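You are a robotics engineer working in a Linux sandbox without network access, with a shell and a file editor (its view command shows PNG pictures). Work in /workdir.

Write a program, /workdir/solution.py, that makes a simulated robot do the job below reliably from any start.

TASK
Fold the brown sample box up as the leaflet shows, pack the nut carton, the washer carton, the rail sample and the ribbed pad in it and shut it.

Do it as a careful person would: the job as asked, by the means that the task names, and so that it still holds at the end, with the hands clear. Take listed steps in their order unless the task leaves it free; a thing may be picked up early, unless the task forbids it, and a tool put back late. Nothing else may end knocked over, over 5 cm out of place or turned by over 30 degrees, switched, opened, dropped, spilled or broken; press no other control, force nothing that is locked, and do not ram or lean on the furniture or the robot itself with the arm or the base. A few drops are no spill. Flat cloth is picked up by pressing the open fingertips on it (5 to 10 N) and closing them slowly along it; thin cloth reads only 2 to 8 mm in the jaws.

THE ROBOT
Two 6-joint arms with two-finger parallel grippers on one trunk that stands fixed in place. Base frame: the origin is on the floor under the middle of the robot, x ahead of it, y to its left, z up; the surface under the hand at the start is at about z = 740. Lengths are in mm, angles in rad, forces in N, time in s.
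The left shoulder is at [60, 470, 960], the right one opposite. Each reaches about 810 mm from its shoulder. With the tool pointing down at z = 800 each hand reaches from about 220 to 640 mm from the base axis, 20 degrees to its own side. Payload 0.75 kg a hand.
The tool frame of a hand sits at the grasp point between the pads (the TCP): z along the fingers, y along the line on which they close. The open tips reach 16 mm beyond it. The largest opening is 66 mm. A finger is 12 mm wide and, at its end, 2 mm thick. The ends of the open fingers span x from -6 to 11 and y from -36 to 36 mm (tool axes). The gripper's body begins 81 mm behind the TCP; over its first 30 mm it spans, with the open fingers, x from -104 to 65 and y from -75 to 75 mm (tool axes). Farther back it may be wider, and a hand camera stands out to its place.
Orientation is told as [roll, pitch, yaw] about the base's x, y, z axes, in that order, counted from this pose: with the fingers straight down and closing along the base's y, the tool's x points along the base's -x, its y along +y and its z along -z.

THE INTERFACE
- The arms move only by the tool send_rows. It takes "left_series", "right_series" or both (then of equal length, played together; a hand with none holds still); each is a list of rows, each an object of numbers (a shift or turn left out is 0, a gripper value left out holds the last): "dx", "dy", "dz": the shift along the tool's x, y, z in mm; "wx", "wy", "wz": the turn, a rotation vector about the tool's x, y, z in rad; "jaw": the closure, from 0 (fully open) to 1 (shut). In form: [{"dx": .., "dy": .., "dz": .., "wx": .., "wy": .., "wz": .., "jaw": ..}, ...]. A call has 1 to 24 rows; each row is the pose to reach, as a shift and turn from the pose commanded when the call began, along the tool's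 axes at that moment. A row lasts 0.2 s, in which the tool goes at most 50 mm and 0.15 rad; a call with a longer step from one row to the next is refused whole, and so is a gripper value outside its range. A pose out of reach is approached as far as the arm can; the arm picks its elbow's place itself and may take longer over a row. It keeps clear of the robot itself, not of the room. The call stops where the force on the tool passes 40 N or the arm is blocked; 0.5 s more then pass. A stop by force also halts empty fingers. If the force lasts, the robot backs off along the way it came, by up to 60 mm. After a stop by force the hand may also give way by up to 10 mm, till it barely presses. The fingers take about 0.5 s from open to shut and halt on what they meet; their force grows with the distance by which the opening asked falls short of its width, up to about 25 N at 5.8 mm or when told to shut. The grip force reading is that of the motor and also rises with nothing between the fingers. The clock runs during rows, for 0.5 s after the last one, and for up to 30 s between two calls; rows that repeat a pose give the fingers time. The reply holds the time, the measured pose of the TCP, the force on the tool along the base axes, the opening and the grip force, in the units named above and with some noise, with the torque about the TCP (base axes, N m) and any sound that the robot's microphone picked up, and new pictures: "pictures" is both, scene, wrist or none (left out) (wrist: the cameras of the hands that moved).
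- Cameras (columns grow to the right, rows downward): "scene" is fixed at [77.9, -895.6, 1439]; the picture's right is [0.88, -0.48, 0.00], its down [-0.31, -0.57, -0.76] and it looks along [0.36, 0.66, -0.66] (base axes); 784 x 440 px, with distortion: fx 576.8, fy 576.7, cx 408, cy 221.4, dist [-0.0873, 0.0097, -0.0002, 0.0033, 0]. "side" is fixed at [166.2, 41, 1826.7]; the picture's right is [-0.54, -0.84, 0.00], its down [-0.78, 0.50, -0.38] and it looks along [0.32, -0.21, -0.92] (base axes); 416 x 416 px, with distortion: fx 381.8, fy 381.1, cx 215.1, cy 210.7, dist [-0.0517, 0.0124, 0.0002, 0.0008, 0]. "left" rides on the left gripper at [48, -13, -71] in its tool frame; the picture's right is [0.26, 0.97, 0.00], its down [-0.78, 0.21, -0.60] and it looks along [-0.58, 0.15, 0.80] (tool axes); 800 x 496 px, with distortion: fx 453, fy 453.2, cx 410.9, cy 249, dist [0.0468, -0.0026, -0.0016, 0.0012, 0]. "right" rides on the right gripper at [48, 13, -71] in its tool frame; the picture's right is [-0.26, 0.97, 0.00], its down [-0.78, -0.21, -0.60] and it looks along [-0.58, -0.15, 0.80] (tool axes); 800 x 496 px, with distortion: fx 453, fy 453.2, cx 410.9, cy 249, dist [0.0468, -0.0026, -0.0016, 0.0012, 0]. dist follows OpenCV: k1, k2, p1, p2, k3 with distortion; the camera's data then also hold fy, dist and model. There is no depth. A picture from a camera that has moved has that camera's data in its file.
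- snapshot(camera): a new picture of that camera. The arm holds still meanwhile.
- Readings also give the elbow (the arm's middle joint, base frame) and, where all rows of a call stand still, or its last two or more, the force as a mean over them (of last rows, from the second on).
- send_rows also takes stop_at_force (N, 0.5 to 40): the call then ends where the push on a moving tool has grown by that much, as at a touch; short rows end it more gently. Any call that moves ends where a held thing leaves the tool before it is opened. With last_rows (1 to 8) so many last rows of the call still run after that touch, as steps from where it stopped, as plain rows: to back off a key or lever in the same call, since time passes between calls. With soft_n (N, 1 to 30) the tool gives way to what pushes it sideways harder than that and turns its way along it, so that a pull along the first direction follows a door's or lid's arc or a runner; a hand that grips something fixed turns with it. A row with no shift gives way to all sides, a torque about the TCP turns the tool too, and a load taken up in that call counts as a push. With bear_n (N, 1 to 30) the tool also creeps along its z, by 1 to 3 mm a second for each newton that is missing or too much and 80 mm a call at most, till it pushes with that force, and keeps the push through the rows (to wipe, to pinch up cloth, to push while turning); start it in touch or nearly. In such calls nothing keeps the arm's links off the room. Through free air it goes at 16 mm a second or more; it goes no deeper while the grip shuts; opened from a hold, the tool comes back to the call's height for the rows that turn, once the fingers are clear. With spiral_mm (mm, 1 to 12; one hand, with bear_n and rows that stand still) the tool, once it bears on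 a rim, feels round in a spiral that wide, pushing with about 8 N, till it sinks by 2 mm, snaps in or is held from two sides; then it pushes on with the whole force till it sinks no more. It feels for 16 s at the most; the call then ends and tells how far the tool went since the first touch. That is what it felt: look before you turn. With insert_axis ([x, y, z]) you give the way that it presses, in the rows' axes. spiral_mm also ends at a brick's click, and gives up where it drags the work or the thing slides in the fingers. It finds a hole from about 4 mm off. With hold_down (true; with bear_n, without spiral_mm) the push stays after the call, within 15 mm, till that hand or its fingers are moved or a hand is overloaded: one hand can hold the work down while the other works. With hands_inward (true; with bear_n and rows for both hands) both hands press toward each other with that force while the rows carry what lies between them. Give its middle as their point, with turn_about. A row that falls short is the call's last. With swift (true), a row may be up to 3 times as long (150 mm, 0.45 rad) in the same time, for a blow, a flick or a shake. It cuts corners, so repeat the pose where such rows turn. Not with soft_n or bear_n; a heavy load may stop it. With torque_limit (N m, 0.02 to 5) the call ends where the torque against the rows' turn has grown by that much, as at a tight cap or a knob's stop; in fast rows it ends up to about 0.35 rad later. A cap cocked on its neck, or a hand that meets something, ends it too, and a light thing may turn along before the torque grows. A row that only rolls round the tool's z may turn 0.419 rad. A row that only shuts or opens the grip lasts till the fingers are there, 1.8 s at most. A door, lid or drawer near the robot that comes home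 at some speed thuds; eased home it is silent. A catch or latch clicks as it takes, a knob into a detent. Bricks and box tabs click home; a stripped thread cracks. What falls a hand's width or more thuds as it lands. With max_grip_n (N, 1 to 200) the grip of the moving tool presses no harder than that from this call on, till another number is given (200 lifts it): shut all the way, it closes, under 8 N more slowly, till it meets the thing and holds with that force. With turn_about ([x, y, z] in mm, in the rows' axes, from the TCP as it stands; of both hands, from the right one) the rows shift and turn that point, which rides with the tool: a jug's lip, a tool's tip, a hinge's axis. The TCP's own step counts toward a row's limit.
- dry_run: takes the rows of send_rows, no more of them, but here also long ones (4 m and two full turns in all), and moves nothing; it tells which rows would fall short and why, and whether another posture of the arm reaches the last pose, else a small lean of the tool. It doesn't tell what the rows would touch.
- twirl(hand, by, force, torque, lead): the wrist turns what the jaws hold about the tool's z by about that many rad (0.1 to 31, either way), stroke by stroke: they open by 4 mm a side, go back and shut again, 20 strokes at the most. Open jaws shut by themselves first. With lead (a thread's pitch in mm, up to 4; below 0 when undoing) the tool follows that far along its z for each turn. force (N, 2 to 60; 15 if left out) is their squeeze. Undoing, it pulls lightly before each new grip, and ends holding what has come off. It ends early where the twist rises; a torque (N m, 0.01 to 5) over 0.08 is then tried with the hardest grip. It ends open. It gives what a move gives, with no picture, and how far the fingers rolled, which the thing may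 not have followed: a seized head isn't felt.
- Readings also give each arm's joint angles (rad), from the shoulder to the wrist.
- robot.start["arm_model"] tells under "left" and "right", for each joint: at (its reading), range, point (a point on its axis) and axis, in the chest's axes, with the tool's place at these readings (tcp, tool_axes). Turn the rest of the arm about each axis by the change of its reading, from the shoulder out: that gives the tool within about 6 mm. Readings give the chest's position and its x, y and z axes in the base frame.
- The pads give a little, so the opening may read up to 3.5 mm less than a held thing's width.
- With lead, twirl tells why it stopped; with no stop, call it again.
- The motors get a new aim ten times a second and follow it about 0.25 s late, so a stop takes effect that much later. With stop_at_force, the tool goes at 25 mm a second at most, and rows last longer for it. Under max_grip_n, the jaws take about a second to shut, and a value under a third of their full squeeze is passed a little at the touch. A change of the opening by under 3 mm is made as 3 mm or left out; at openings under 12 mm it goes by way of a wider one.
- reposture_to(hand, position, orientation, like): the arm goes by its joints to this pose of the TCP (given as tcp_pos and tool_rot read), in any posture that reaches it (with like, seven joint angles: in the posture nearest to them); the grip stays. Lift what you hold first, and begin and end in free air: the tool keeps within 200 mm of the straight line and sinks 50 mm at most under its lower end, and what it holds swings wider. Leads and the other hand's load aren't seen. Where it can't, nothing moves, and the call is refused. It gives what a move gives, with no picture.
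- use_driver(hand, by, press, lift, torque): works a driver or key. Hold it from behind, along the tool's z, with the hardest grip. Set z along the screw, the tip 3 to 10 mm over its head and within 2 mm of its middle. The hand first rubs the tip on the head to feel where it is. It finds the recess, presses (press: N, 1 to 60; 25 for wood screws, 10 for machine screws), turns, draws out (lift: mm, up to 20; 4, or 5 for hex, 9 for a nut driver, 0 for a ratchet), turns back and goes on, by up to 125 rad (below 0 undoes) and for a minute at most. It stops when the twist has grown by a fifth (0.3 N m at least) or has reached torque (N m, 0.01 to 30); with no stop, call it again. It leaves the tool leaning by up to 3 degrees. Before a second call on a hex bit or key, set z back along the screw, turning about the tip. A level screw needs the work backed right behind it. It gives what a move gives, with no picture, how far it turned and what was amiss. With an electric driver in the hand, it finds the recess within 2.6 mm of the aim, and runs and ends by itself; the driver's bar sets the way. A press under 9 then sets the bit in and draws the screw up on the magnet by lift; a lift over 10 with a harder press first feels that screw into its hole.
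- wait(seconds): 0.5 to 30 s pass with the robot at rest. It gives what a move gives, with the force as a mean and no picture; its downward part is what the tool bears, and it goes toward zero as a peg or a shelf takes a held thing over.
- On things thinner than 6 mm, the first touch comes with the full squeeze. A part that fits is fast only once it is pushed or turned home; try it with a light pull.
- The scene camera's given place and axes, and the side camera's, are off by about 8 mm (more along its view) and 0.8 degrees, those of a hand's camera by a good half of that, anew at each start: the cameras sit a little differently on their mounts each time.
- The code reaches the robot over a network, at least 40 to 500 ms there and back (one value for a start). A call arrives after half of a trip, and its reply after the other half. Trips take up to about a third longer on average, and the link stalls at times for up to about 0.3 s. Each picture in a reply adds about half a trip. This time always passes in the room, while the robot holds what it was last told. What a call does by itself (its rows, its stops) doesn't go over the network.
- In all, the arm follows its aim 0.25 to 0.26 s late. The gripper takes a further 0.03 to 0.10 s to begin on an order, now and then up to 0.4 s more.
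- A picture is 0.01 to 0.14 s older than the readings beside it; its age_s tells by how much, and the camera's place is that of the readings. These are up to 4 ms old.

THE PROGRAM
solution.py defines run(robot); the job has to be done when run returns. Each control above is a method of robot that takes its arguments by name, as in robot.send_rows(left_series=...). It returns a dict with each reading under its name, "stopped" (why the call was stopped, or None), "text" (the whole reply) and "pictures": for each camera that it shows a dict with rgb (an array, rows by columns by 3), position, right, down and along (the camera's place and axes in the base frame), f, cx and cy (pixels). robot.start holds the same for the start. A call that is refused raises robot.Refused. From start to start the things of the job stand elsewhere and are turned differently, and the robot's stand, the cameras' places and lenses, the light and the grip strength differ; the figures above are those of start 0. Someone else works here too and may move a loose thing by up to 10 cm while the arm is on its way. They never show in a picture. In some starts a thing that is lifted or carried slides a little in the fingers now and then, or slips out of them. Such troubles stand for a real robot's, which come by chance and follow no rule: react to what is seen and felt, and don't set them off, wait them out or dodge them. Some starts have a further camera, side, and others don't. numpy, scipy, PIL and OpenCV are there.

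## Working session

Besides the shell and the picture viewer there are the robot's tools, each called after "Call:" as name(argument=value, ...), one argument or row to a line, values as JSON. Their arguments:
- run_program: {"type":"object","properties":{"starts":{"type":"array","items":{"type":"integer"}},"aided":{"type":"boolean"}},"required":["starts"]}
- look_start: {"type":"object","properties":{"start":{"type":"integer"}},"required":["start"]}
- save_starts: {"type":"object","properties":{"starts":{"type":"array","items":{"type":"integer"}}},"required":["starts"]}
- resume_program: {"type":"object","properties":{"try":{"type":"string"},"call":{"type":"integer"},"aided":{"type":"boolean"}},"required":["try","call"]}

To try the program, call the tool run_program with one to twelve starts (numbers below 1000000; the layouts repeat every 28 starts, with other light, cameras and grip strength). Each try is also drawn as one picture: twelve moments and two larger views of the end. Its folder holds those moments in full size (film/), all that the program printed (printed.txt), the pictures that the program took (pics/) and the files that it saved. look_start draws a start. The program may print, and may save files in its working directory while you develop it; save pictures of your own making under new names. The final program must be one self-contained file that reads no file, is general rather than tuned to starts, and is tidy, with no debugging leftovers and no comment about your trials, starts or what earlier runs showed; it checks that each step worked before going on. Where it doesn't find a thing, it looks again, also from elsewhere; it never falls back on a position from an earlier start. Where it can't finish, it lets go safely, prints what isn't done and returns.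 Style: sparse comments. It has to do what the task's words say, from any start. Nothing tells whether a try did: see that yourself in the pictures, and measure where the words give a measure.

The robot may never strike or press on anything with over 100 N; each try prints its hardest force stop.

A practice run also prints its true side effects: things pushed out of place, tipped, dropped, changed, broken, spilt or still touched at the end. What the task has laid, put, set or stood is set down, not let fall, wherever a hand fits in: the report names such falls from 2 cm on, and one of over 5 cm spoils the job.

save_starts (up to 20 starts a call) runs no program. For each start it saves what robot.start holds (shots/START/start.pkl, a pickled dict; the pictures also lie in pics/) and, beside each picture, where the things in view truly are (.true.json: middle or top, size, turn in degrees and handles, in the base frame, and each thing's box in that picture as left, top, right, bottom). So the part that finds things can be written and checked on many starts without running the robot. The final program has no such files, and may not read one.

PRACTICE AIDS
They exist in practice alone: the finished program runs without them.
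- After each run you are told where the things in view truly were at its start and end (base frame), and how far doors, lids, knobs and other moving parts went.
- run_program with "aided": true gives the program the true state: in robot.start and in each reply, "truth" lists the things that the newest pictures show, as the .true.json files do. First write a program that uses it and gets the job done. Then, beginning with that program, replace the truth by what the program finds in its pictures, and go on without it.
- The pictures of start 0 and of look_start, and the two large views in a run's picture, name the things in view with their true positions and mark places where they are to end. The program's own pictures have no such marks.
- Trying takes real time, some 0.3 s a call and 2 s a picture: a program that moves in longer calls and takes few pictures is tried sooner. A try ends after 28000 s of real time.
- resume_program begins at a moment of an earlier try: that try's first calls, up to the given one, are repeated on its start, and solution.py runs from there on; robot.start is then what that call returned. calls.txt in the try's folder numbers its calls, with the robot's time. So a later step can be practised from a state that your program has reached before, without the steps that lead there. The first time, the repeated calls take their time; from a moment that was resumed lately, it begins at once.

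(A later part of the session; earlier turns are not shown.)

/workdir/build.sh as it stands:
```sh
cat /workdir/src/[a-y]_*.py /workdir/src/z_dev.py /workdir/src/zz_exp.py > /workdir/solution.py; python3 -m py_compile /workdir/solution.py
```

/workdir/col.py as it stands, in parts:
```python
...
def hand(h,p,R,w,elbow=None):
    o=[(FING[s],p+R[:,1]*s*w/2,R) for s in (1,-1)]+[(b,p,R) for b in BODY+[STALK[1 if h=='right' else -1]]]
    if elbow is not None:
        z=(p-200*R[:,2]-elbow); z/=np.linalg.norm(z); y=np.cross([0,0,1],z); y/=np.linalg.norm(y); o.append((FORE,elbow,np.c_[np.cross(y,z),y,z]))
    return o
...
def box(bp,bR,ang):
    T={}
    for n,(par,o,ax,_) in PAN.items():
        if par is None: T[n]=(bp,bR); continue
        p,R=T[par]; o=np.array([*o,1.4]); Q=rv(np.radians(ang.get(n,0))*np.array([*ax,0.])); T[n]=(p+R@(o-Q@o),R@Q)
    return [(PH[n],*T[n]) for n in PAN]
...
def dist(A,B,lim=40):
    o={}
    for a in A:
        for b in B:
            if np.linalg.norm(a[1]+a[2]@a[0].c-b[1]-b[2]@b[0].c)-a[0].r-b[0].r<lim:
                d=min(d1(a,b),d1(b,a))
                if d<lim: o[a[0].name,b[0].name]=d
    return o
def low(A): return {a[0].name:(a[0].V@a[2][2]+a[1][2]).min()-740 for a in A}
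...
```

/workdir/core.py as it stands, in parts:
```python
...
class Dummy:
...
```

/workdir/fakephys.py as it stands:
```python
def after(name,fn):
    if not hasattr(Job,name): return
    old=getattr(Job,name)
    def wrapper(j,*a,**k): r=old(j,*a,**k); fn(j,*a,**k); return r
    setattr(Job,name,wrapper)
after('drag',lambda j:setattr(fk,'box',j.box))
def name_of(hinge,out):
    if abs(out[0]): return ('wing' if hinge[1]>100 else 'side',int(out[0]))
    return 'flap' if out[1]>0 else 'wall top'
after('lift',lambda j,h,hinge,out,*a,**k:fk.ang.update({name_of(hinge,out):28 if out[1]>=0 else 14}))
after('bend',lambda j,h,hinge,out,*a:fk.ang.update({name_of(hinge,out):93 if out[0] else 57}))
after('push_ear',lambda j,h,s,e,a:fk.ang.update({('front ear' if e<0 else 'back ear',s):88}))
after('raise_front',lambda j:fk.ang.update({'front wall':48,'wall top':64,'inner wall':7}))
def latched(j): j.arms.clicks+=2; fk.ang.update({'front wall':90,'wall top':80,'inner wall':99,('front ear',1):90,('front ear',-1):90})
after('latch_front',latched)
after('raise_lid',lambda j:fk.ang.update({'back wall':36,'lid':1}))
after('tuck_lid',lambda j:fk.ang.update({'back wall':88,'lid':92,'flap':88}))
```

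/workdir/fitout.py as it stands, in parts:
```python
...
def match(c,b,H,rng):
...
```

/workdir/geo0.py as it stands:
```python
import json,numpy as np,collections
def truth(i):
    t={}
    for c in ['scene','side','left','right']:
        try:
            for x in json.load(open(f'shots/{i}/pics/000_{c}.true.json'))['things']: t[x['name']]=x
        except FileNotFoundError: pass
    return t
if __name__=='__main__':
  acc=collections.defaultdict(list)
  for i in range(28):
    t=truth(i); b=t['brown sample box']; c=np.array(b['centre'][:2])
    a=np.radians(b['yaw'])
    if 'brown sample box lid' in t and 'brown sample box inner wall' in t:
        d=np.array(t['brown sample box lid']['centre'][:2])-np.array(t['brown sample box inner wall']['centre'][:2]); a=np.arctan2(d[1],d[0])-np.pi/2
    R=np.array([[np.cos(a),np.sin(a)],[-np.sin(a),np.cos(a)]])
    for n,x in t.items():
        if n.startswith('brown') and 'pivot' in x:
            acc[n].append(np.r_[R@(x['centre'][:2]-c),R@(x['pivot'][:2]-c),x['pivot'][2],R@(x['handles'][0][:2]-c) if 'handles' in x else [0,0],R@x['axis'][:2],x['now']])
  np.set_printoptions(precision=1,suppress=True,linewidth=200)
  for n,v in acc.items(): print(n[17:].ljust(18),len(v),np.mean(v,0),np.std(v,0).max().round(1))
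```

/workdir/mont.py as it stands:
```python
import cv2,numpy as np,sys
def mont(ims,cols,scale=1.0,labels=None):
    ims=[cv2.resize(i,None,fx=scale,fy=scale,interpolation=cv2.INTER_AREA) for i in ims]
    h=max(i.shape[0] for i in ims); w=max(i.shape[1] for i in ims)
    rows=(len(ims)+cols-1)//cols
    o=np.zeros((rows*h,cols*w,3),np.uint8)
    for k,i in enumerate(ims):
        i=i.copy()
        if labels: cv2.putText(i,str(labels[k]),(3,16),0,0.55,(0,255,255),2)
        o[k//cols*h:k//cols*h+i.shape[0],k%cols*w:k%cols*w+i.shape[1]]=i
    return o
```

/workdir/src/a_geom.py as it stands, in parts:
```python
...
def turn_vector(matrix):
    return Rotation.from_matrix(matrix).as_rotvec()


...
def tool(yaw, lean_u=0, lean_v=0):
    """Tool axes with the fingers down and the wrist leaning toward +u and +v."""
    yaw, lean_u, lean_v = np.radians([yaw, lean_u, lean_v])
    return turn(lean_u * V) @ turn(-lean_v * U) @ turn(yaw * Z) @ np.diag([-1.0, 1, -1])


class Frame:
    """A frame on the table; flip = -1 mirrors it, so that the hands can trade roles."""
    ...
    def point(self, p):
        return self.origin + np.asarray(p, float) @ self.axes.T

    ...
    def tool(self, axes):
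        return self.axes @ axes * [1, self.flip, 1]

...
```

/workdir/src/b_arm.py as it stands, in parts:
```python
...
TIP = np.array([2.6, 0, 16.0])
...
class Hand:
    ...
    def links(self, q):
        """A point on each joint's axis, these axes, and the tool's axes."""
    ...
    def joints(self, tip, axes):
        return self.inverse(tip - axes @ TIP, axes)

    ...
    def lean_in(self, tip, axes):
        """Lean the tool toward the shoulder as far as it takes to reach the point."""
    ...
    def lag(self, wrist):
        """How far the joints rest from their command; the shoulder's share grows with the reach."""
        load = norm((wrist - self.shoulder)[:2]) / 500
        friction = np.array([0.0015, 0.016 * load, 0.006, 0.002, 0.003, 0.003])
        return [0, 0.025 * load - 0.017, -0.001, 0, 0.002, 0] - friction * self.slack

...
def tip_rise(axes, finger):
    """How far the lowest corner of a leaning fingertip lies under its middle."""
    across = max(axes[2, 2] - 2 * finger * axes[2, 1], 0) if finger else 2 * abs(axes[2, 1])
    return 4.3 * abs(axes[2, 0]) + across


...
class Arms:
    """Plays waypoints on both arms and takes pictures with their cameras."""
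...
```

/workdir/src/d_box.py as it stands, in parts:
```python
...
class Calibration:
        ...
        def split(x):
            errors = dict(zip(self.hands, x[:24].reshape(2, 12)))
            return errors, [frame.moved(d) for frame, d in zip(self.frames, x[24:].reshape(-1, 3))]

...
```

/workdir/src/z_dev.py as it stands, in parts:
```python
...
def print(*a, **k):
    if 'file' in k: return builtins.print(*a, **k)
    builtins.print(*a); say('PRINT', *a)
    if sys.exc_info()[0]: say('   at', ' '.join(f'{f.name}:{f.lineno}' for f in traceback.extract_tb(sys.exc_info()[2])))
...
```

```bash
cd /workdir && for d in runs/056* runs/057*; do echo $(basename $d) $(awk '/^STEP/{s=$2; f=1} /^LOOK/{ if(f){ match($0,/\[[^]]*\] [-0-9.]*/); printf "S%s%s ", s, substr($0,RSTART,RLENGTH); f=0} }' $d/out.txt | sed 's/\.[0-9]\?//g; s/  */ /g; s/ \]/]/g; s/\[ /[/g' | cut -c1-210); done; cat fake2.py | head -120; cat fk_sum.py
```

```text
056_start118 S2[405 47] 9 S3[408 46] 9 S4[408 44] 8 S5[408 42] 8 S6[407 45] 11 S7[409 45] 10 S8[409 44] 10 S9[409 44] 10 S10[408 44] 11 S11[408 44] 11
056_start123 S2[400 -42] -8 S3[406 -41] -6 S4[410 -40] -6 S5[410 -39] -7 S6[411 -43] -8 S7[413 -43] -7 S8[412 -39] -8 S9[412 -43] -8 S10[412 -42] -8 S11[412 -42] -8
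056_start131 S2[402 48] 5 S3[405 47] 3 S4[407 49] 3 S5[408 49] 4 S6[405 52] 9 S7[406 53] 9 S8[405 52] 9 S9[406 53] 9 S10[404 50] 10 S11[403 51] 10
056_start132 S2[405 -48] -7 S3[409 -45] -7 S4[412 -43] -6 S5[413 -41] -6 S6[407 -47] -11 S7[409 -47] -10 S8[406 -44] -12 S9[407 -45] -11 S10[407 -45] -11 S11[408 -45] -11
057_start112 S2[403 -40] -7 S3[431 -28] 3 S4[431 -30] 3 S5[431 -34] 3
057_start113 S2[405 -40] -9 S3[412 -35] -7 S4[413 -39] -7 S5[417 -36] -7 S6[416 -37] -7 S7[418 -38] -6 S8[416 -39] -7 S9[416 -38] -7 S10[416 -37] -7 S11[416 -37] -7
057_start114 S2[407 -48] -7 S3[416 -44] -3 S4[419 -43] -3 S5[420 -42] -4 S6[420 -42] -4 S7[422 -41] -4 S8[421 -43] -4 S9[421 -42] -4 S10[421 -41] -4 S11[421 -41] -4
057_start130 S2[408 -49] -9 S3[416 -47] -6 S4[416 -46] -6 S5[415 -46] -7 S6[414 -47] -7 S7[418 -49] -7 S8[417 -48] -7 S9[418 -48] -7 S10[418 -47] -7 S11[418 -48] -7
057_start137 S2[408 -42] -10
057_start138 S2[401 -43] -7 S3[409 -39] -4 S4[411 -39] -4 S5[412 -39] -4 S6[413 -39] -4 S7[414 -40] -3 S8[412 -39] -4 S9[412 -38] -4 S10[412 -37] -4 S11[412 -37] -4
import sys,os,pickle,numpy as np,cv2,col
from geo0 import truth
from fitout import boxpose
WD=os.environ.get('FKDIR','/workdir'); os.chdir(WD); G={'__name__':'x'}; exec(compile(open('/workdir/solution.py').read(),'solution.py','exec'),G); os.chdir('/workdir'); globals().update({k:v for k,v in G.items() if k[0]!='_' and k!='print'})
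SIZES={'nut carton':((62,42,19),(110,70,160)),'washer carton':((62,42,19),(220,190,40)),'rail sample':((80,20,20),(190,195,195)),'ribbed pad':((45,45,18),(25,25,27))}
LEAF=col.Hull('leaflet',col.bx((-210,210),(-97,97),(0,265)),15)
INV={v:k for k,v in NAMES.items()}
class Fake:
    class Refused(Exception): pass
    def __init__(s,st):
        s.start=pickle.load(open(f'shots/{st}/start.pkl','rb')); s.H={n:Hand(n,s.start) for n in ('left','right')}; s.r=dict(s.start,pictures={},text='',stopped=None); s.t=0
        x,y,a=boxpose(st); s.box=Frame(x,y,wrap(a,np.pi),1 if np.cos(a)>0 else -1); s.ang={}; t=truth(st)
        s.items={n:Frame(*t[n]['centre'][:2],np.radians(t[n]['yaw'])) for n in SIZES}; s.held={}; s.res={}; s.z={n:0 for n in SIZES}
        s.shapes={n:Shape([prism(rectangle(-a/2,a/2,-b/2,b/2),c)]) for n,((a,b,c),_) in SIZES.items()}
        s.leaf=t.get('leaflet')
    def send_rows(s,**k):
        r=dict(s.r); tracks={}
        for n,h in s.H.items():
            if n+'_series' not in k: continue
            a=np.array([[0]*7]+[[w[x] for x in ROW_KEYS] for w in k[n+'_series']],float); Q=Rotation.from_rotvec(a[:,3:6]); p,R=h.sent
            assert len(a)<=25 and norm(np.diff(a[:,:3],axis=0),axis=1).max()<=50 and (Q[:-1].inv()*Q[1:]).magnitude().max()<=.15 and 0<=a[:,6].min() and a[:,6].max()<=1
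            qs=np.array([h.inverse(p+R@x[:3],R@turn(x[3:6])) for x in a]); jump=abs(np.diff(qs,axis=0)).max()
            if jump>.4 or qs[:,4].min()<.36: print('   wrist',n,G['caller'](),jump.round(2),qs[:,4].min().round(2))
            p,R=h.sent=p+R@a[-1,:3],R@turn(a[-1,3:6]); tip,ax=s.job_hand(n).aim if s.final else (p+R@TIP,R)
            w=66*(1-a[-1,6])
            for m,f in s.items.items():
                if norm(f.origin[:2]-tip[:2])<15 and tip[2]<760+s.z[m] and w<SIZES[m][0][1] and n not in s.held: s.held[n]=(m,ax.T@(f.origin+s.z[m]*Z-tip),ax.T@f.axes)
            if n in s.held:
                m,d,A=s.held[n]; o=tip+ax@d; A=ax@A; s.items[m]=Frame(o[0],o[1],np.arctan2(A[1,0],A[0,0])); s.z[m]=max(o[2]-740,0)
                if w>SIZES[m][0][1]: del s.held[n]
                else: w=SIZES[m][0][1]-1
            q=h.inverse(p,R)+s.job_hand(n).lag(p-200*R[:,2]); p,R=h.forward(q)
            r[n+'_tcp_pos']=p; r[n+'_tool_rot']=Rotation.from_matrix(R@tool(0)).as_euler('xyz'); r[n+'_gripper_width']=w; r[n+'_ft_force']=np.array([0,0,12.]) if tip[2]<748 else 14*Z; h.read(r)
        s.t+=.2*len(a)+.5; r['time_s']=round(s.t,1); s.r=r; return r
    final=False
    def job_hand(s,n): return getattr(s.job.arms,n)
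    def wait(s,seconds): s.t+=seconds; return s.r
    def snapshot(s,camera):
        h=s.H[camera]; pic=dict(s.start['pictures'][camera]); c,a=h.camera(h.inverse(*h.reading),np.zeros(6),np.zeros(6)); pic.update(position=c,right=a[:,0],down=a[:,1],along=a[:,2])
        v=View.__new__(View); v.lens=pic; v.size=(496,800); v.hand=h; v.opening=h.opening; im=np.zeros((496,800,3),np.uint8)+np.uint8([88,110,87])
        P=in_camera((c,a),s.box,panel_poses(s.ang)); pts=BOX.placed(P)[0]; px=v.project(pts); W=panel_poses(s.ang)
        for k in sorted(range(len(PANELS)),key=lambda k:-(norm(pts[BOX.part==k].mean(0))+1000*(k==0))):
            m=np.zeros(v.size,np.uint8); sel=(BOX.part==k)&(pts[:,2]>10)
            if sel.any(): fill_hull(m,px[sel]); im[m>0]=np.array((185,160,125))*(0.75+0.25*abs(W[0][k][2,2])+0.1*abs(W[0][k][0,2]))
        for n,f in s.items.items(): im[s.shapes[n].silhouette(v,in_camera((c,a),f,(np.eye(3)[None],s.z[n]*Z[None])))>0]=SIZES[n][1]
        im[FINGERS.silhouette(v,v.fingers(np.zeros(6)))>0]=(35,36,39); pic['rgb']=im; cv2.imwrite(WD+'/last.png',im[...,::-1])
        return dict(pictures={camera:pic},text='',stopped=None,truth=[dict(name=n,centre=[round(float(x),1) for x in (*f.origin[:2],s.z[n])],yaw=round(float(np.degrees(f.pose[2])))) for n,f in s.items.items()])
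def check(fk,arms,rows):
    B=col.box(fk.box.origin,fk.box.axes*[1,1,1],{INV.get(k,k):v for k,v in fk.ang.items()}); res={}
    def put(d,pre,lim):
        for k,v in d.items():
            k=pre+(k if isinstance(k,str) else '/'.join(k))
            if v<lim: res[k]=min(v,res.get(k,99))
    n=max([len(r) for r in rows.values()])
    for i in sorted(set(list(range(0,n,2))+[n-1])):
        H={}
        for h in arms.hands:
            p,R,w=rows[h][min(i,len(rows[h])-1)] if h in rows else (*h.aim,h.width); q=h.joints(p,R); H[h]=col.hand(h.name,p-R@TIP,R,w,h.links(q)[0][2])
            if h in rows and i<len(rows[h]):
                t=h.name[0]+':'; put(col.dist(H[h],[(col.PLAT,np.zeros(3),np.eye(3))]),t,15); put(col.low(H[h][2:]),t+'low ',15); put(col.dist(H[h][2:],B),t,8)
                if fk.leaf: put(col.dist(H[h],[(LEAF,np.array([*fk.leaf['centre'][:2],740.]),turn(np.radians(fk.leaf['yaw'])*Z))]),t,25)
                if p[2]>740+60: put(col.dist(H[h][:2],B[1:]),t,6)
        put(col.dist(*H.values()),'LR:',14)
    if res: print(G['caller'](),' '.join(f'{k}={v:.0f}' for k,v in sorted(res.items(),key=lambda x:x[1])[:5]))
if __name__=='__main__':
    fk=Fake(int(sys.argv[1])); rows={}; joints=Hand.joints; plan=Hand.plan; mv=Arms.move; init=Job.__init__
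    def plan2(h,*a):
        log=[]; links=h.links; old=Hand.lean_in
        def spy(s,p,R): R=old(s,p,R); log.append((p,R)); return R
        Hand.lean_in=spy
        try: out=plan(h,*a)
        finally: Hand.lean_in=old
        rows[h]=[(*h.forward(h.inverse(p,R)),66*(1-j)) for p,R,j in out]; k=[]
        for p,R,w in rows[h]:
            j=min(range(len(log)),key=lambda j:norm(log[j][0]-p-R@TIP)+50*norm(log[j][1]-R)); k.append((*log[j],w))
        rows[h]=k; return out
    def mv2(arms,*a,**k):
        rows.clear(); mv(arms,*a,**k)
        if len(sys.argv)>2: check(fk,arms,rows)
    def init2(j,r): init(j,r); fk.job=j
    if len(sys.argv)>2: Hand.plan=plan2
    Arms.move=mv2; Job.__init__=init2
    exec(open('fakephys.py').read())
    G['run'](fk); G['LOG'].close(); o=open(WD+'/out.txt').read(); print(o[o.index('Traceback'):] if 'Traceback' in o else '\n'.join(l for l in o.split('\n') if l[:1] not in '# '), 'time',fk.t)
import sys,re
common=r'^(lift|bend|touch|roll_front|latch_front|raise_front|raise_lid|shut|tuck_lid|look|push_ear|LOOK|SEE|STEP|CAL|\{|PRINT done)|wrist \w+ push_ear|^set_down:\d+ .:stalk/lid=\d$'
for st in sys.argv[1:]:
    L=open(f'/tmp/fk/{st}/log').read().split('\n'); seen={}
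    for l in L:
        if l.strip() and not re.search(common,l): seen.setdefault(re.sub(r'=-?\d+|[\d.]+ [\d.]+$','',l),l)
    o=open(f'/tmp/fk/{st}/out.txt').read()
    print('==',st,'grips',len(re.findall(r' grip:',o))//3,'drags',len(re.findall(r' drag:',o))//4,' | '.join(list(seen.values())[-7:])[:420])
```

```bash
cd /workdir && sed -n 1,60p col.py | cut -c1-220; cat fakephys.py | cut -c1-200
```

```text
import numpy as np, cv2, itertools
from scipy.spatial import ConvexHull
from scipy.spatial.transform import Rotation as Rot
def rv(w): return Rot.from_rotvec(w).as_matrix()
class Hull:
    def __init__(s,name,V,sp=5):
        s.name=name; s.V=V=np.array(V,float); h=ConvexHull(V); E=np.unique(h.equations.round(6),axis=0); s.E=E
        on=np.abs(V@E[:,:3].T+E[:,3])<1e-3; s.faces=[]; pts=[]
        for k in range(len(E)):
            i=np.where(on[:,k])[0]; c=V[i].mean(0); a=V[i[0]]-c; b=np.cross(E[k,:3],a); i=i[np.argsort(np.arctan2((V[i]-c)@b,(V[i]-c)@a))]; s.faces.append(i)
            for m,n in zip(i,np.roll(i,1)):
                if m<n: pts.append(np.linspace(V[m],V[n],int(np.linalg.norm(V[m]-V[n])/sp)+2))
        s.P=np.vstack(pts); s.c=V.mean(0); s.r=np.linalg.norm(V-s.c,axis=1).max()
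def bx(x,y,z): return list(itertools.product(x,y,z))
def finger(sg): return Hull('finger'+'+-'[sg<0],[(x,sg*y,z) for z,xs,ys in((16,(-1.6,6.8),(0,.3)),(15,(-2,8.4),(.1,2.2)),(-20,(-15,15),(3.5,18)),(-40,(-21,20),(5,25)),(-68,(-27,26),(6,26))) for x in xs for y in ys],3)
FING={1:finger(1),-1:finger(-1)}
BODY=[Hull('rail',bx((-34,24),(-75,75),(-110,-68))),Hull('mount',bx((-112,-60),(-23,23),(-138,-88))),Hull('bracket',bx((-60,-30),(-18,18),(-130,-92))),Hull('wrist',bx((-35,35),(-30,30),(-230,-110)))]
STALK={s:Hull('stalk',bx((24,65),(13*s-10,13*s+10),(-100,-68))) for s in (1,-1)}
FORE=Hull('fore',bx((-32,32),(-32,32),(-20,320)),10)
PLAT=Hull('platform',bx((-200,180),(-700,700),(600,833)),15)
def hand(h,p,R,w,elbow=None):
    o=[(FING[s],p+R[:,1]*s*w/2,R) for s in (1,-1)]+[(b,p,R) for b in BODY+[STALK[1 if h=='right' else -1]]]
    if elbow is not None:
        z=(p-200*R[:,2]-elbow); z/=np.linalg.norm(z); y=np.cross([0,0,1],z); y/=np.linalg.norm(y); o.append((FORE,elbow,np.c_[np.cross(y,z),y,z]))
    return o
def rect(u0,u1,v0,v1): return [(u0,v0),(u1,v0),(u1,v1),(u0,v1)]
PAN={'floor':(None,None,None,rect(-96.3,96.3,-76.6,76.6)),
 'front wall':('floor',(0,-76.6),(-1,0),rect(-93,93,-124.6,-76.6)),'wall top':('front wall',(0,-124.6),(-1,0),rect(-93,93,-131.5,-124.6)),'inner wall':('wall top',(0,-131.5),(-1,0),rect(-92,92,-176.1,-131.5)),
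 'back wall':('floor',(0,76.6),(1,0),rect(-92,92,76.6,124.5)),'lid':('back wall',(0,124.5),(1,0),rect(-92,92,124.5,267.6)),'lid flap':('lid',(0,267.6),(1,0),[(-86.9,267.6),(86.9,267.6),(75.2,306.9),(-75.2,306.9)])}
for n,s in (('right',1),('left',-1)):
    m=lambda P:[(s*u,v) for u,v in P]
    PAN[n+' side']=('floor',(96.3*s,0),(0,-s),m(rect(96.3,144.9,-73.3,73.3)))
    PAN[n+' front ear']=(n+' side',(0,-73.3),(-1,0),m([(99.5,-73.3),(143,-73.3),(143,-111.8),(133,-131.8),(99.5,-131.8)]))
    PAN[n+' back ear']=(n+' side',(0,73.3),(1,0),m([(99.4,73.3),(142.4,73.3),(142.4,108.7),(132.4,128.6),(99.4,128.6)]))
    PAN[n+' lid wing']=('lid',(92*s,0),(0,-s),m([(91.9,130.5),(104.6,135),(117.4,148.2),(131.6,174.1),(131.6,245.2),(92.4,260.6)]))
PH={n:Hull(n,[(u,v,z) for u,v in P[3] for z in (0,3)]) for n,P in PAN.items()}
def box(bp,bR,ang):
    T={}
    for n,(par,o,ax,_) in PAN.items():
        if par is None: T[n]=(bp,bR); continue
        p,R=T[par]; o=np.array([*o,1.4]); Q=rv(np.radians(ang.get(n,0))*np.array([*ax,0.])); T[n]=(p+R@(o-Q@o),R@Q)
    return [(PH[n],*T[n]) for n in PAN]
def d1(a,b):
    P=(a[0].P@a[2].T+a[1]-b[1])@b[2]; return (P@b[0].E[:,:3].T+b[0].E[:,3]).max(1).min()
def dist(A,B,lim=40):
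    o={}
    for a in A:
        for b in B:
            if np.linalg.norm(a[1]+a[2]@a[0].c-b[1]-b[2]@b[0].c)-a[0].r-b[0].r<lim:
                d=min(d1(a,b),d1(b,a))
                if d<lim: o[a[0].name,b[0].name]=d
    return o
def low(A): return {a[0].name:(a[0].V@a[2][2]+a[1][2]).min()-740 for a in A}
def draw(groups,c,az,el,sc=1.3,size=(460,400)):
    a,e=np.radians([az,el]); d=-np.array([np.cos(e)*np.cos(a),np.cos(e)*np.sin(a),np.sin(e)]); r=np.array([-np.sin(a),np.cos(a),0]); dn=np.cross(d,r)
    im=np.full((size[1],size[0],3),255,np.uint8); zb=np.full(im.shape[:2],1e9); Y,X=np.mgrid[:size[1],:size[0]]
    for G,col in groups:
        for H,p,R in G:
            V=H.V@R.T+p-c; U=np.c_[V@r*sc+size[0]/2,V@dn*sc+size[1]/2]
            for E,f in zip(H.E,H.faces):
def after(name,fn):
    if not hasattr(Job,name): return
    old=getattr(Job,name)
    def wrapper(j,*a,**k): r=old(j,*a,**k); fn(j,*a,**k); return r
    setattr(Job,name,wrapper)
after('drag',lambda j:setattr(fk,'box',j.box))
def name_of(hinge,out):
    if abs(out[0]): return ('wing' if hinge[1]>100 else 'side',int(out[0]))
    return 'flap' if out[1]>0 else 'wall top'
after('lift',lambda j,h,hinge,out,*a,**k:fk.ang.update({name_of(hinge,out):28 if out[1]>=0 else 14}))
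after('bend',lambda j,h,hinge,out,*a:fk.ang.update({name_of(hinge,out):93 if out[0] else 57}))
after('push_ear',lambda j,h,s,e,a:fk.ang.update({('front ear' if e<0 else 'back ear',s):88}))
after('raise_front',lambda j:fk.ang.update({'front wall':48,'wall top':64,'inner wall':7}))
def latched(j): j.arms.clicks+=2; fk.ang.update({'front wall':90,'wall top':80,'inner wall':99,('front ear',1):90,('front ear',-1):90})
after('latch_front',latched)
after('raise_lid',lambda j:fk.ang.update({'back wall':36,'lid':1}))
after('tuck_lid',lambda j:fk.ang.update({'back wall':88,'lid':92,'flap':88}))
```

```bash
cd /workdir && cat > t18.py <<'E'
from core import *
import col
A=Arms(Dummy(0)); box=Frame(402,-45,np.radians(-8),1); fore,aft=A.right,A.left
B=col.box(box.origin,box.axes,{'front wall':90,'wall top':80,'inner wall':99,'left side':88,'right side':88,'left front ear':90,'right front ear':90,'left back ear':88,'right back ear':88})
def H(h,at,axes,w,f):
    r=box.tool(axes); p=box.point(at)-r[:,1]*f*w/2+tip_rise(r,f)*Z; r2=h.lean_in(p,r); q=h.joints(p,r2)
    return col.hand(h.name,p-r2@TIP,r2,w,h.links(q)[0][2]),q,np.degrees(norm(turn_vector(r.T@r2)))
for yaw,lean,vh,uh in [(90,-40,146,0),(90,-40,160,0),(90,-45,165,0),(90,-40,165,-30),(-90,-30,165,0),(-90,-25,165,0)]:
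  for vl,ll in [(188,24),(180,24),(180,30),(180,36)]:
    o=[]
    for s in (1,-1):
        hh,q,ex=H(fore,(uh*s,vh,3),tool(yaw,0,lean),58,0); d0=min(col.dist(hh[2:],B).values(),default=40)
        ds=[]
        for at,v in (((132*s,vl,0),1),((100*s,vl,36),1),((131*s,218,8),0),((65*s,218,12),0),((80*s,218,78),0)):
            ll_,q2,ex2=H(aft,at,tool(90,3*s,ll),66,-s); d=col.dist(hh,ll_); ds.append(min(d.values(),default=40))
        o.append(f's{s} box {d0:.0f} lean+{ex:.0f} q4 {q[4]:.2f}/{q2[4]:.2f} LR '+' '.join(f'{d:.0f}' for d in ds)+f' low {min(col.low(H(aft,(132*s,vl,0),tool(90,3*s,ll),66,-s)[0][2:]).values()):.0f}')
    print(yaw,lean,vh,uh,'|',vl,ll,'|',' | '.join(o))
E
sh build.sh; python3 t18.py
```

```text
90 -40 146 0 | 188 24 | s1 box 6 lean+0 q4 0.55/1.03 LR 36 34 40 36 40 low 51 | s-1 box 6 lean+0 q4 0.55/0.70 LR 35 26 40 35 29 low 51
90 -40 146 0 | 180 24 | s1 box 6 lean+0 q4 0.55/1.03 LR 30 27 40 36 40 low 51 | s-1 box 6 lean+0 q4 0.55/0.70 LR 28 26 40 35 29 low 51
90 -40 146 0 | 180 30 | s1 box 6 lean+0 q4 0.55/1.01 LR 32 35 40 40 40 low 35 | s-1 box 6 lean+0 q4 0.55/0.70 LR 32 26 40 40 40 low 35
90 -40 146 0 | 180 36 | s1 box 6 lean+0 q4 0.55/1.01 LR 32 37 40 40 40 low 20 | s-1 box 6 lean+0 q4 0.55/0.73 LR 32 26 40 40 40 low 20
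90 -40 160 0 | 188 24 | s1 box 12 lean+0 q4 0.58/1.03 LR 27 22 40 27 31 low 51 | s-1 box 12 lean+0 q4 0.58/0.70 LR 25 22 40 26 21 low 51
90 -40 160 0 | 180 24 | s1 box 12 lean+0 q4 0.58/1.03 LR 22 20 40 27 31 low 51 | s-1 box 12 lean+0 q4 0.58/0.70 LR 20 20 40 26 21 low 51
90 -40 160 0 | 180 30 | s1 box 12 lean+0 q4 0.58/1.01 LR 23 23 40 35 39 low 35 | s-1 box 12 lean+0 q4 0.58/0.70 LR 23 23 40 34 29 low 35
90 -40 160 0 | 180 36 | s1 box 12 lean+0 q4 0.58/1.01 LR 24 24 40 40 40 low 20 | s-1 box 12 lean+0 q4 0.58/0.73 LR 24 24 40 40 38 low 20
90 -45 165 0 | 188 24 | s1 box 9 lean+0 q4 0.50/1.03 LR 25 27 40 35 31 low 51 | s-1 box 9 lean+0 q4 0.50/0.70 LR 25 26 40 34 27 low 51
90 -45 165 0 | 180 24 | s1 box 9 lean+0 q4 0.50/1.03 LR 20 20 40 35 31 low 51 | s-1 box 9 lean+0 q4 0.50/0.70 LR 20 20 40 34 27 low 51
90 -45 165 0 | 180 30 | s1 box 9 lean+0 q4 0.50/1.01 LR 22 21 40 40 40 low 35 | s-1 box 9 lean+0 q4 0.50/0.70 LR 22 21 40 40 35 low 35
90 -45 165 0 | 180 36 | s1 box 9 lean+0 q4 0.50/1.01 LR 23 22 40 40 40 low 20 | s-1 box 9 lean+0 q4 0.50/0.73 LR 23 22 40 40 40 low 20
90 -40 165 -30 | 188 24 | s1 box -3 lean+0 q4 0.52/1.03 LR 37 21 40 40 30 low 51 | s-1 box 15 lean+1 q4 0.68/0.70 LR 37 22 40 24 31 low 51
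90 -40 165 -30 | 180 24 | s1 box -3 lean+0 q4 0.52/1.03 LR 32 16 40 40 30 low 51 | s-1 box 15 lean+1 q4 0.68/0.70 LR 32 17 40 24 31 low 51
90 -40 165 -30 | 180 30 | s1 box -3 lean+0 q4 0.52/1.01 LR 35 19 40 40 35 low 35 | s-1 box 15 lean+1 q4 0.68/0.70 LR 35 19 40 32 36 low 35
90 -40 165 -30 | 180 36 | s1 box -3 lean+0 q4 0.52/1.01 LR 38 20 40 40 40 low 20 | s-1 box 15 lean+1 q4 0.68/0.73 LR 37 20 40 40 40 low 20
-90 -30 165 0 | 188 24 | s1 box 12 lean+3 q4 0.75/1.03 LR 26 17 40 19 31 low 51 | s-1 box 12 lean+3 q4 0.75/0.70 LR 25 17 40 18 31 low 51
-90 -30 165 0 | 180 24 | s1 box 12 lean+3 q4 0.75/1.03 LR 21 11 40 19 31 low 51 | s-1 box 12 lean+3 q4 0.75/0.70 LR 20 13 40 18 31 low 51
-90 -30 165 0 | 180 30 | s1 box 12 lean+3 q4 0.75/1.01 LR 25 16 40 26 33 low 35 | s-1 box 12 lean+3 q4 0.75/0.70 LR 23 16 40 27 33 low 35
-90 -30 165 0 | 180 36 | s1 box 12 lean+3 q4 0.75/1.01 LR 25 19 40 40 34 low 20 | s-1 box 12 lean+3 q4 0.75/0.73 LR 24 18 40 40 33 low 20
-90 -25 165 0 | 188 24 | s1 box 13 lean+7 q4 0.76/1.03 LR 24 16 40 22 30 low 51 | s-1 box 13 lean+7 q4 0.76/0.70 LR 23 14 40 17 29 low 51
-90 -25 165 0 | 180 24 | s1 box 13 lean+7 q4 0.76/1.03 LR 20 10 40 22 30 low 51 | s-1 box 13 lean+7 q4 0.76/0.70 LR 19 10 40 17 29 low 51
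-90 -25 165 0 | 180 30 | s1 box 13 lean+7 q4 0.76/1.01 LR 25 15 40 25 31 low 35 | s-1 box 13 lean+7 q4 0.76/0.70 LR 22 14 40 24 30 low 35
-90 -25 165 0 | 180 36 | s1 box 13 lean+7 q4 0.76/1.01 LR 26 18 40 40 32 low 20 | s-1 box 13 lean+7 q4 0.76/0.73 LR 23 17 40 40 31 low 20
```

```bash
cd /workdir && python3 - <<'E'
import pickle,glob,numpy as np
out=[]; lag=[]
for d in sorted(glob.glob('runs/05[4-7]*')):
    D=pickle.load(open(d+'/log.pkl','rb')); L=D['log']
    for n,r in enumerate(L):
        for h,(dq,q,sl,F,lg) in r.get('qerr',{}).items():
            if F[2]<-12: out.append((r[h+'_ft_force'][2],round(F[2]),d[-8:],n+1,bool(r.get('stopped'))))
out.sort(); print(len(out)); print([o for o in out if '137' not in o[2]][:14]); print(out[:3])
import re
for d in sorted(glob.glob('runs/05[4-7]*')):
    m=0
    for l in open(d+'/out.txt'):
        x=re.match(r'#(\d+) (look|survey|view_blank|travel|approach):\d+ t=\S+ [lr] \[.*?\] lag \[(.*?)\]',l)
        if x: m=max(m,np.linalg.norm(np.array(x[3].split(),float)))
    print(d[-8:],round(m,1),end='; ')
print([k for k in L[5] if 'joint' in k])
E
```

```text
463
[(1.7, -17, 'start112', 67, False), (2.7, -13, 'start132', 73, False), (3.2, -12, 'start130', 47, False), (3.7, -14, 'start123', 119, False), (4.3, -14, 'start113', 80, False), (4.4, -15, 'start112', 79, False), (4.5, -14, 'start138', 71, False), (6.0, -15, 'start123', 107, False), (7.9, -28, 'start112', 272, False), (8.7, -28, 'start112', 279, False), (9.8, -28, 'start112', 309, False), (10.8, -28, 'start112', 292, False), (10.8, -14, 'start132', 72, False), (11.2, -28, 'start112', 300, False)]
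[(-6.0, -13, 'start137', 400, False), (-5.5, -13, 'start137', 250, False), (-5.4, -13, 'start137', 218, False)]
_start11 4.1; _start20 7.0; start118 6.2; start123 9.0; start131 5.9; start132 6.9; start112 9.1; start113 8.8; start114 4.4; start130 5.3; start137 97.8; start138 9.3; ['left_joint angles', 'right_joint angles', "left joints allow a turn about the tool's z of", "right joints allow a turn about the tool's z of"]
```

```bash
cd /workdir && python3 - <<'E'
import pickle,glob,numpy as np,re
np.set_printoptions(precision=3,suppress=True)
for d in sorted(glob.glob('runs/05[67]*')):
    L=pickle.load(open(d+'/log.pkl','rb'))['log']; o=[]
    for l in open(d+'/out.txt'):
        m=re.match(r'#(\d+) (hold|bear_down):\d+ t=\S+ ([lr]) \[(.*?)\] lag \[(.*?)\]',l)
        if m and 140<float(m[4].split()[1])<150 or m and m[2]=='bear_down' and len(o)==2:
            h={'l':'left','r':'right'}[m[3]]; r=L[int(m[1])-1]
            o.append(f"{m[1]} lag[{m[5]}] F{np.array(r[h+'_ft_force']).round()} cmd{r['qerr'][h][3][2]:.0f}")
            if len(o)==3: print(d[-8:],' | '.join(o[1:]), r['qerr'][h][0], r['qerr'][h][1].round(2)); break
E
sed -n '/^STEP 5/,+22p' runs/057_start112/out.txt | cut -c1-170
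```

```text
start118 215 lag[ 3.1 -0.2  0.1] F[-4.  6. 13.] cmd-8 | 216 lag[3.  0.9 0.1] F[ 1. -1. 20.] cmd-20 [-0.002  0.006 -0.018 -0.031  0.012  0.029] [ 0.89  1.08  0.96  0.65  0.57 -0.99]
start123 275 lag[1.8 1.2 0.4] F[-7. -8. 13.] cmd-8 | 276 lag[1.9 0.8 0.5] F[-5. -6. 20.] cmd-20 [ 0.003  0.008 -0.024 -0.044  0.012  0.039] [ 0.9   1.1   0.93  0.65  0.6  -1.  ]
start131 236 lag[ 1.9 -0.1  0.5] F[-4.  6. 11.] cmd-8 | 237 lag[2.  0.5 0.3] F[-4.  4. 22.] cmd-22 [ 0.002  0.004 -0.019 -0.048  0.013  0.036] [ 0.89  1.05  1.02  0.72  0.59 -1.12]
start132 245 lag[ 3.2 -0.1  1. ] F[-7. -8. 12.] cmd-8 | 246 lag[ 3.2 -0.8  0.7] F[ 2.  2. 19.] cmd-21 [ 0.001  0.002 -0.012 -0.038  0.003  0.042] [ 0.89  1.09  0.94  0.65  0.6  -1.01]
start112 271 lag[ 0.7 -0.5  1.4] F[-3. -4.  5.] cmd-8 | 272 lag[-0.8 -4.1  1.9] F[11. 15.  8.] cmd-28 [ 0.011 -0.021  0.015 -0.076  0.005  0.023] [ 0.88  1.2   0.71  0.66  0.79 -1.11]
start113 238 lag[ 2.9  0.9 -0.1] F[-2. -2. 10.] cmd-8 | 239 lag[ 3.   0.5 -0.5] F[-8. -9. 23.] cmd-23 [ 0.001  0.012 -0.029 -0.041  0.013  0.038] [ 0.89  1.11  0.9   0.63  0.61 -0.97]
start114 219 lag[1.7 0.  0.9] F[-10. -11.  14.] cmd-8 | 220 lag[ 1.5 -0.3  0.9] F[-2. -1. 21.] cmd-19 [ 0.003  0.002 -0.015 -0.044  0.01   0.04 ] [ 0.88  1.11  0.9   0.67  0.65 -1.06]
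start130 202 lag[-0.7 -0.1  0.5] F[ 1. -0.  9.] cmd-8 | 203 lag[-0.4  0.  -0.2] F[ 3.  5. 21.] cmd-24 [ 0.005 -0.001 -0.003 -0.033 -0.     0.027] [ 0.88  1.09  0.94  0.65  0.59 -1.01]
start138 239 lag[-0.6  2.8 -0.4] F[7. 9. 8.] cmd-8 | 240 lag[-0.4  2.  -0.9] F[-1. -0. 24.] cmd-25 [ 0.008  0.007 -0.018 -0.038  0.003  0.03 ] [ 0.9   1.11  0.9   0.66  0.63 -1.04]
STEP 5 crease the wings and the flap 266
      truth box [438, -28, 742] 4/0
#267 rise:886 t=561.9 l [428.   2.  92.] lag [-1.7 -0.   1. ] w20.1
#268 rise:886 t=562.8 r [ 422. -191.  210.] lag [-1.5 -2.6  1.3] w63.2
#269 crease_lid:1428 t=565.2 l [ 20. 240. 212.] lag [-0.7 -0.4  1.1] w66.0 | r [  0.   0. 131.] lag [-0.5 -1.5  0.1] w40.1
#270 hold:1262 t=567.6 r [ -0. 146.  13.] lag [-0.4 -1.2  1.9] w58.1
#271 hold:1263 t=569.3 r [ -0. 146.   6.] lag [ 0.7 -0.5  1.4] w57.8
      truth box [439, -33, 742] 4/0
#272 bear_down:890 t=571.3 r [423. 118.   6.] lag [-0.8 -4.1  1.9] w57.5
      truth box [438, -33, 742] 4/0
#273 look:962 t=572.2 l [ 20. 240. 212.] lag [-2.3  0.5  1.5] w66.0
LOOK 274 [431.1 -34.8] 3.6 
#275 lift:1275 t=574.8 l [138. 188.  12.] lag [-1.7  0.1  0.5] w66.0
#276 touch:894 t=576.4 l [136. 188.   2.] lag [-2.6 -0.5 -0.9] w66.0
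      truth box [442, -35, 742] 5/0
#277 lift:1277 t=577.8 l [132. 188.  -0.] lag [-1.7  0.8  2.1] w66.0 | r [  2. 153.   6.] lag [ 2.3 -7.9  2.2] w59.8
      truth box [445, -36, 742] 8/0, right lid wing=49
#278 lift:1279 t=583.1 l [113. 188.  35.] lag [-2.9  5.5 -3.1] w66.0
      truth right lid wing=21
#279 lift:1280 t=584.7 l [139. 188.  31.] lag [-2.2 -1.2  1.5] w66.0 | r [  2. 153.   6.] lag [  4.7 -10.    2.1] w57.5
#280 rise:886 t=585.9 l [525. 159.  72.] lag [-0.5 -1.4  2.1] w66.0
#281 look:962 t=587.8 l [ 60. 210. 222.] lag [-2.9  0.   1.5] w66.0
LOOK 282 [438.3 -38.4] 7.8 wing1=22/21?
```

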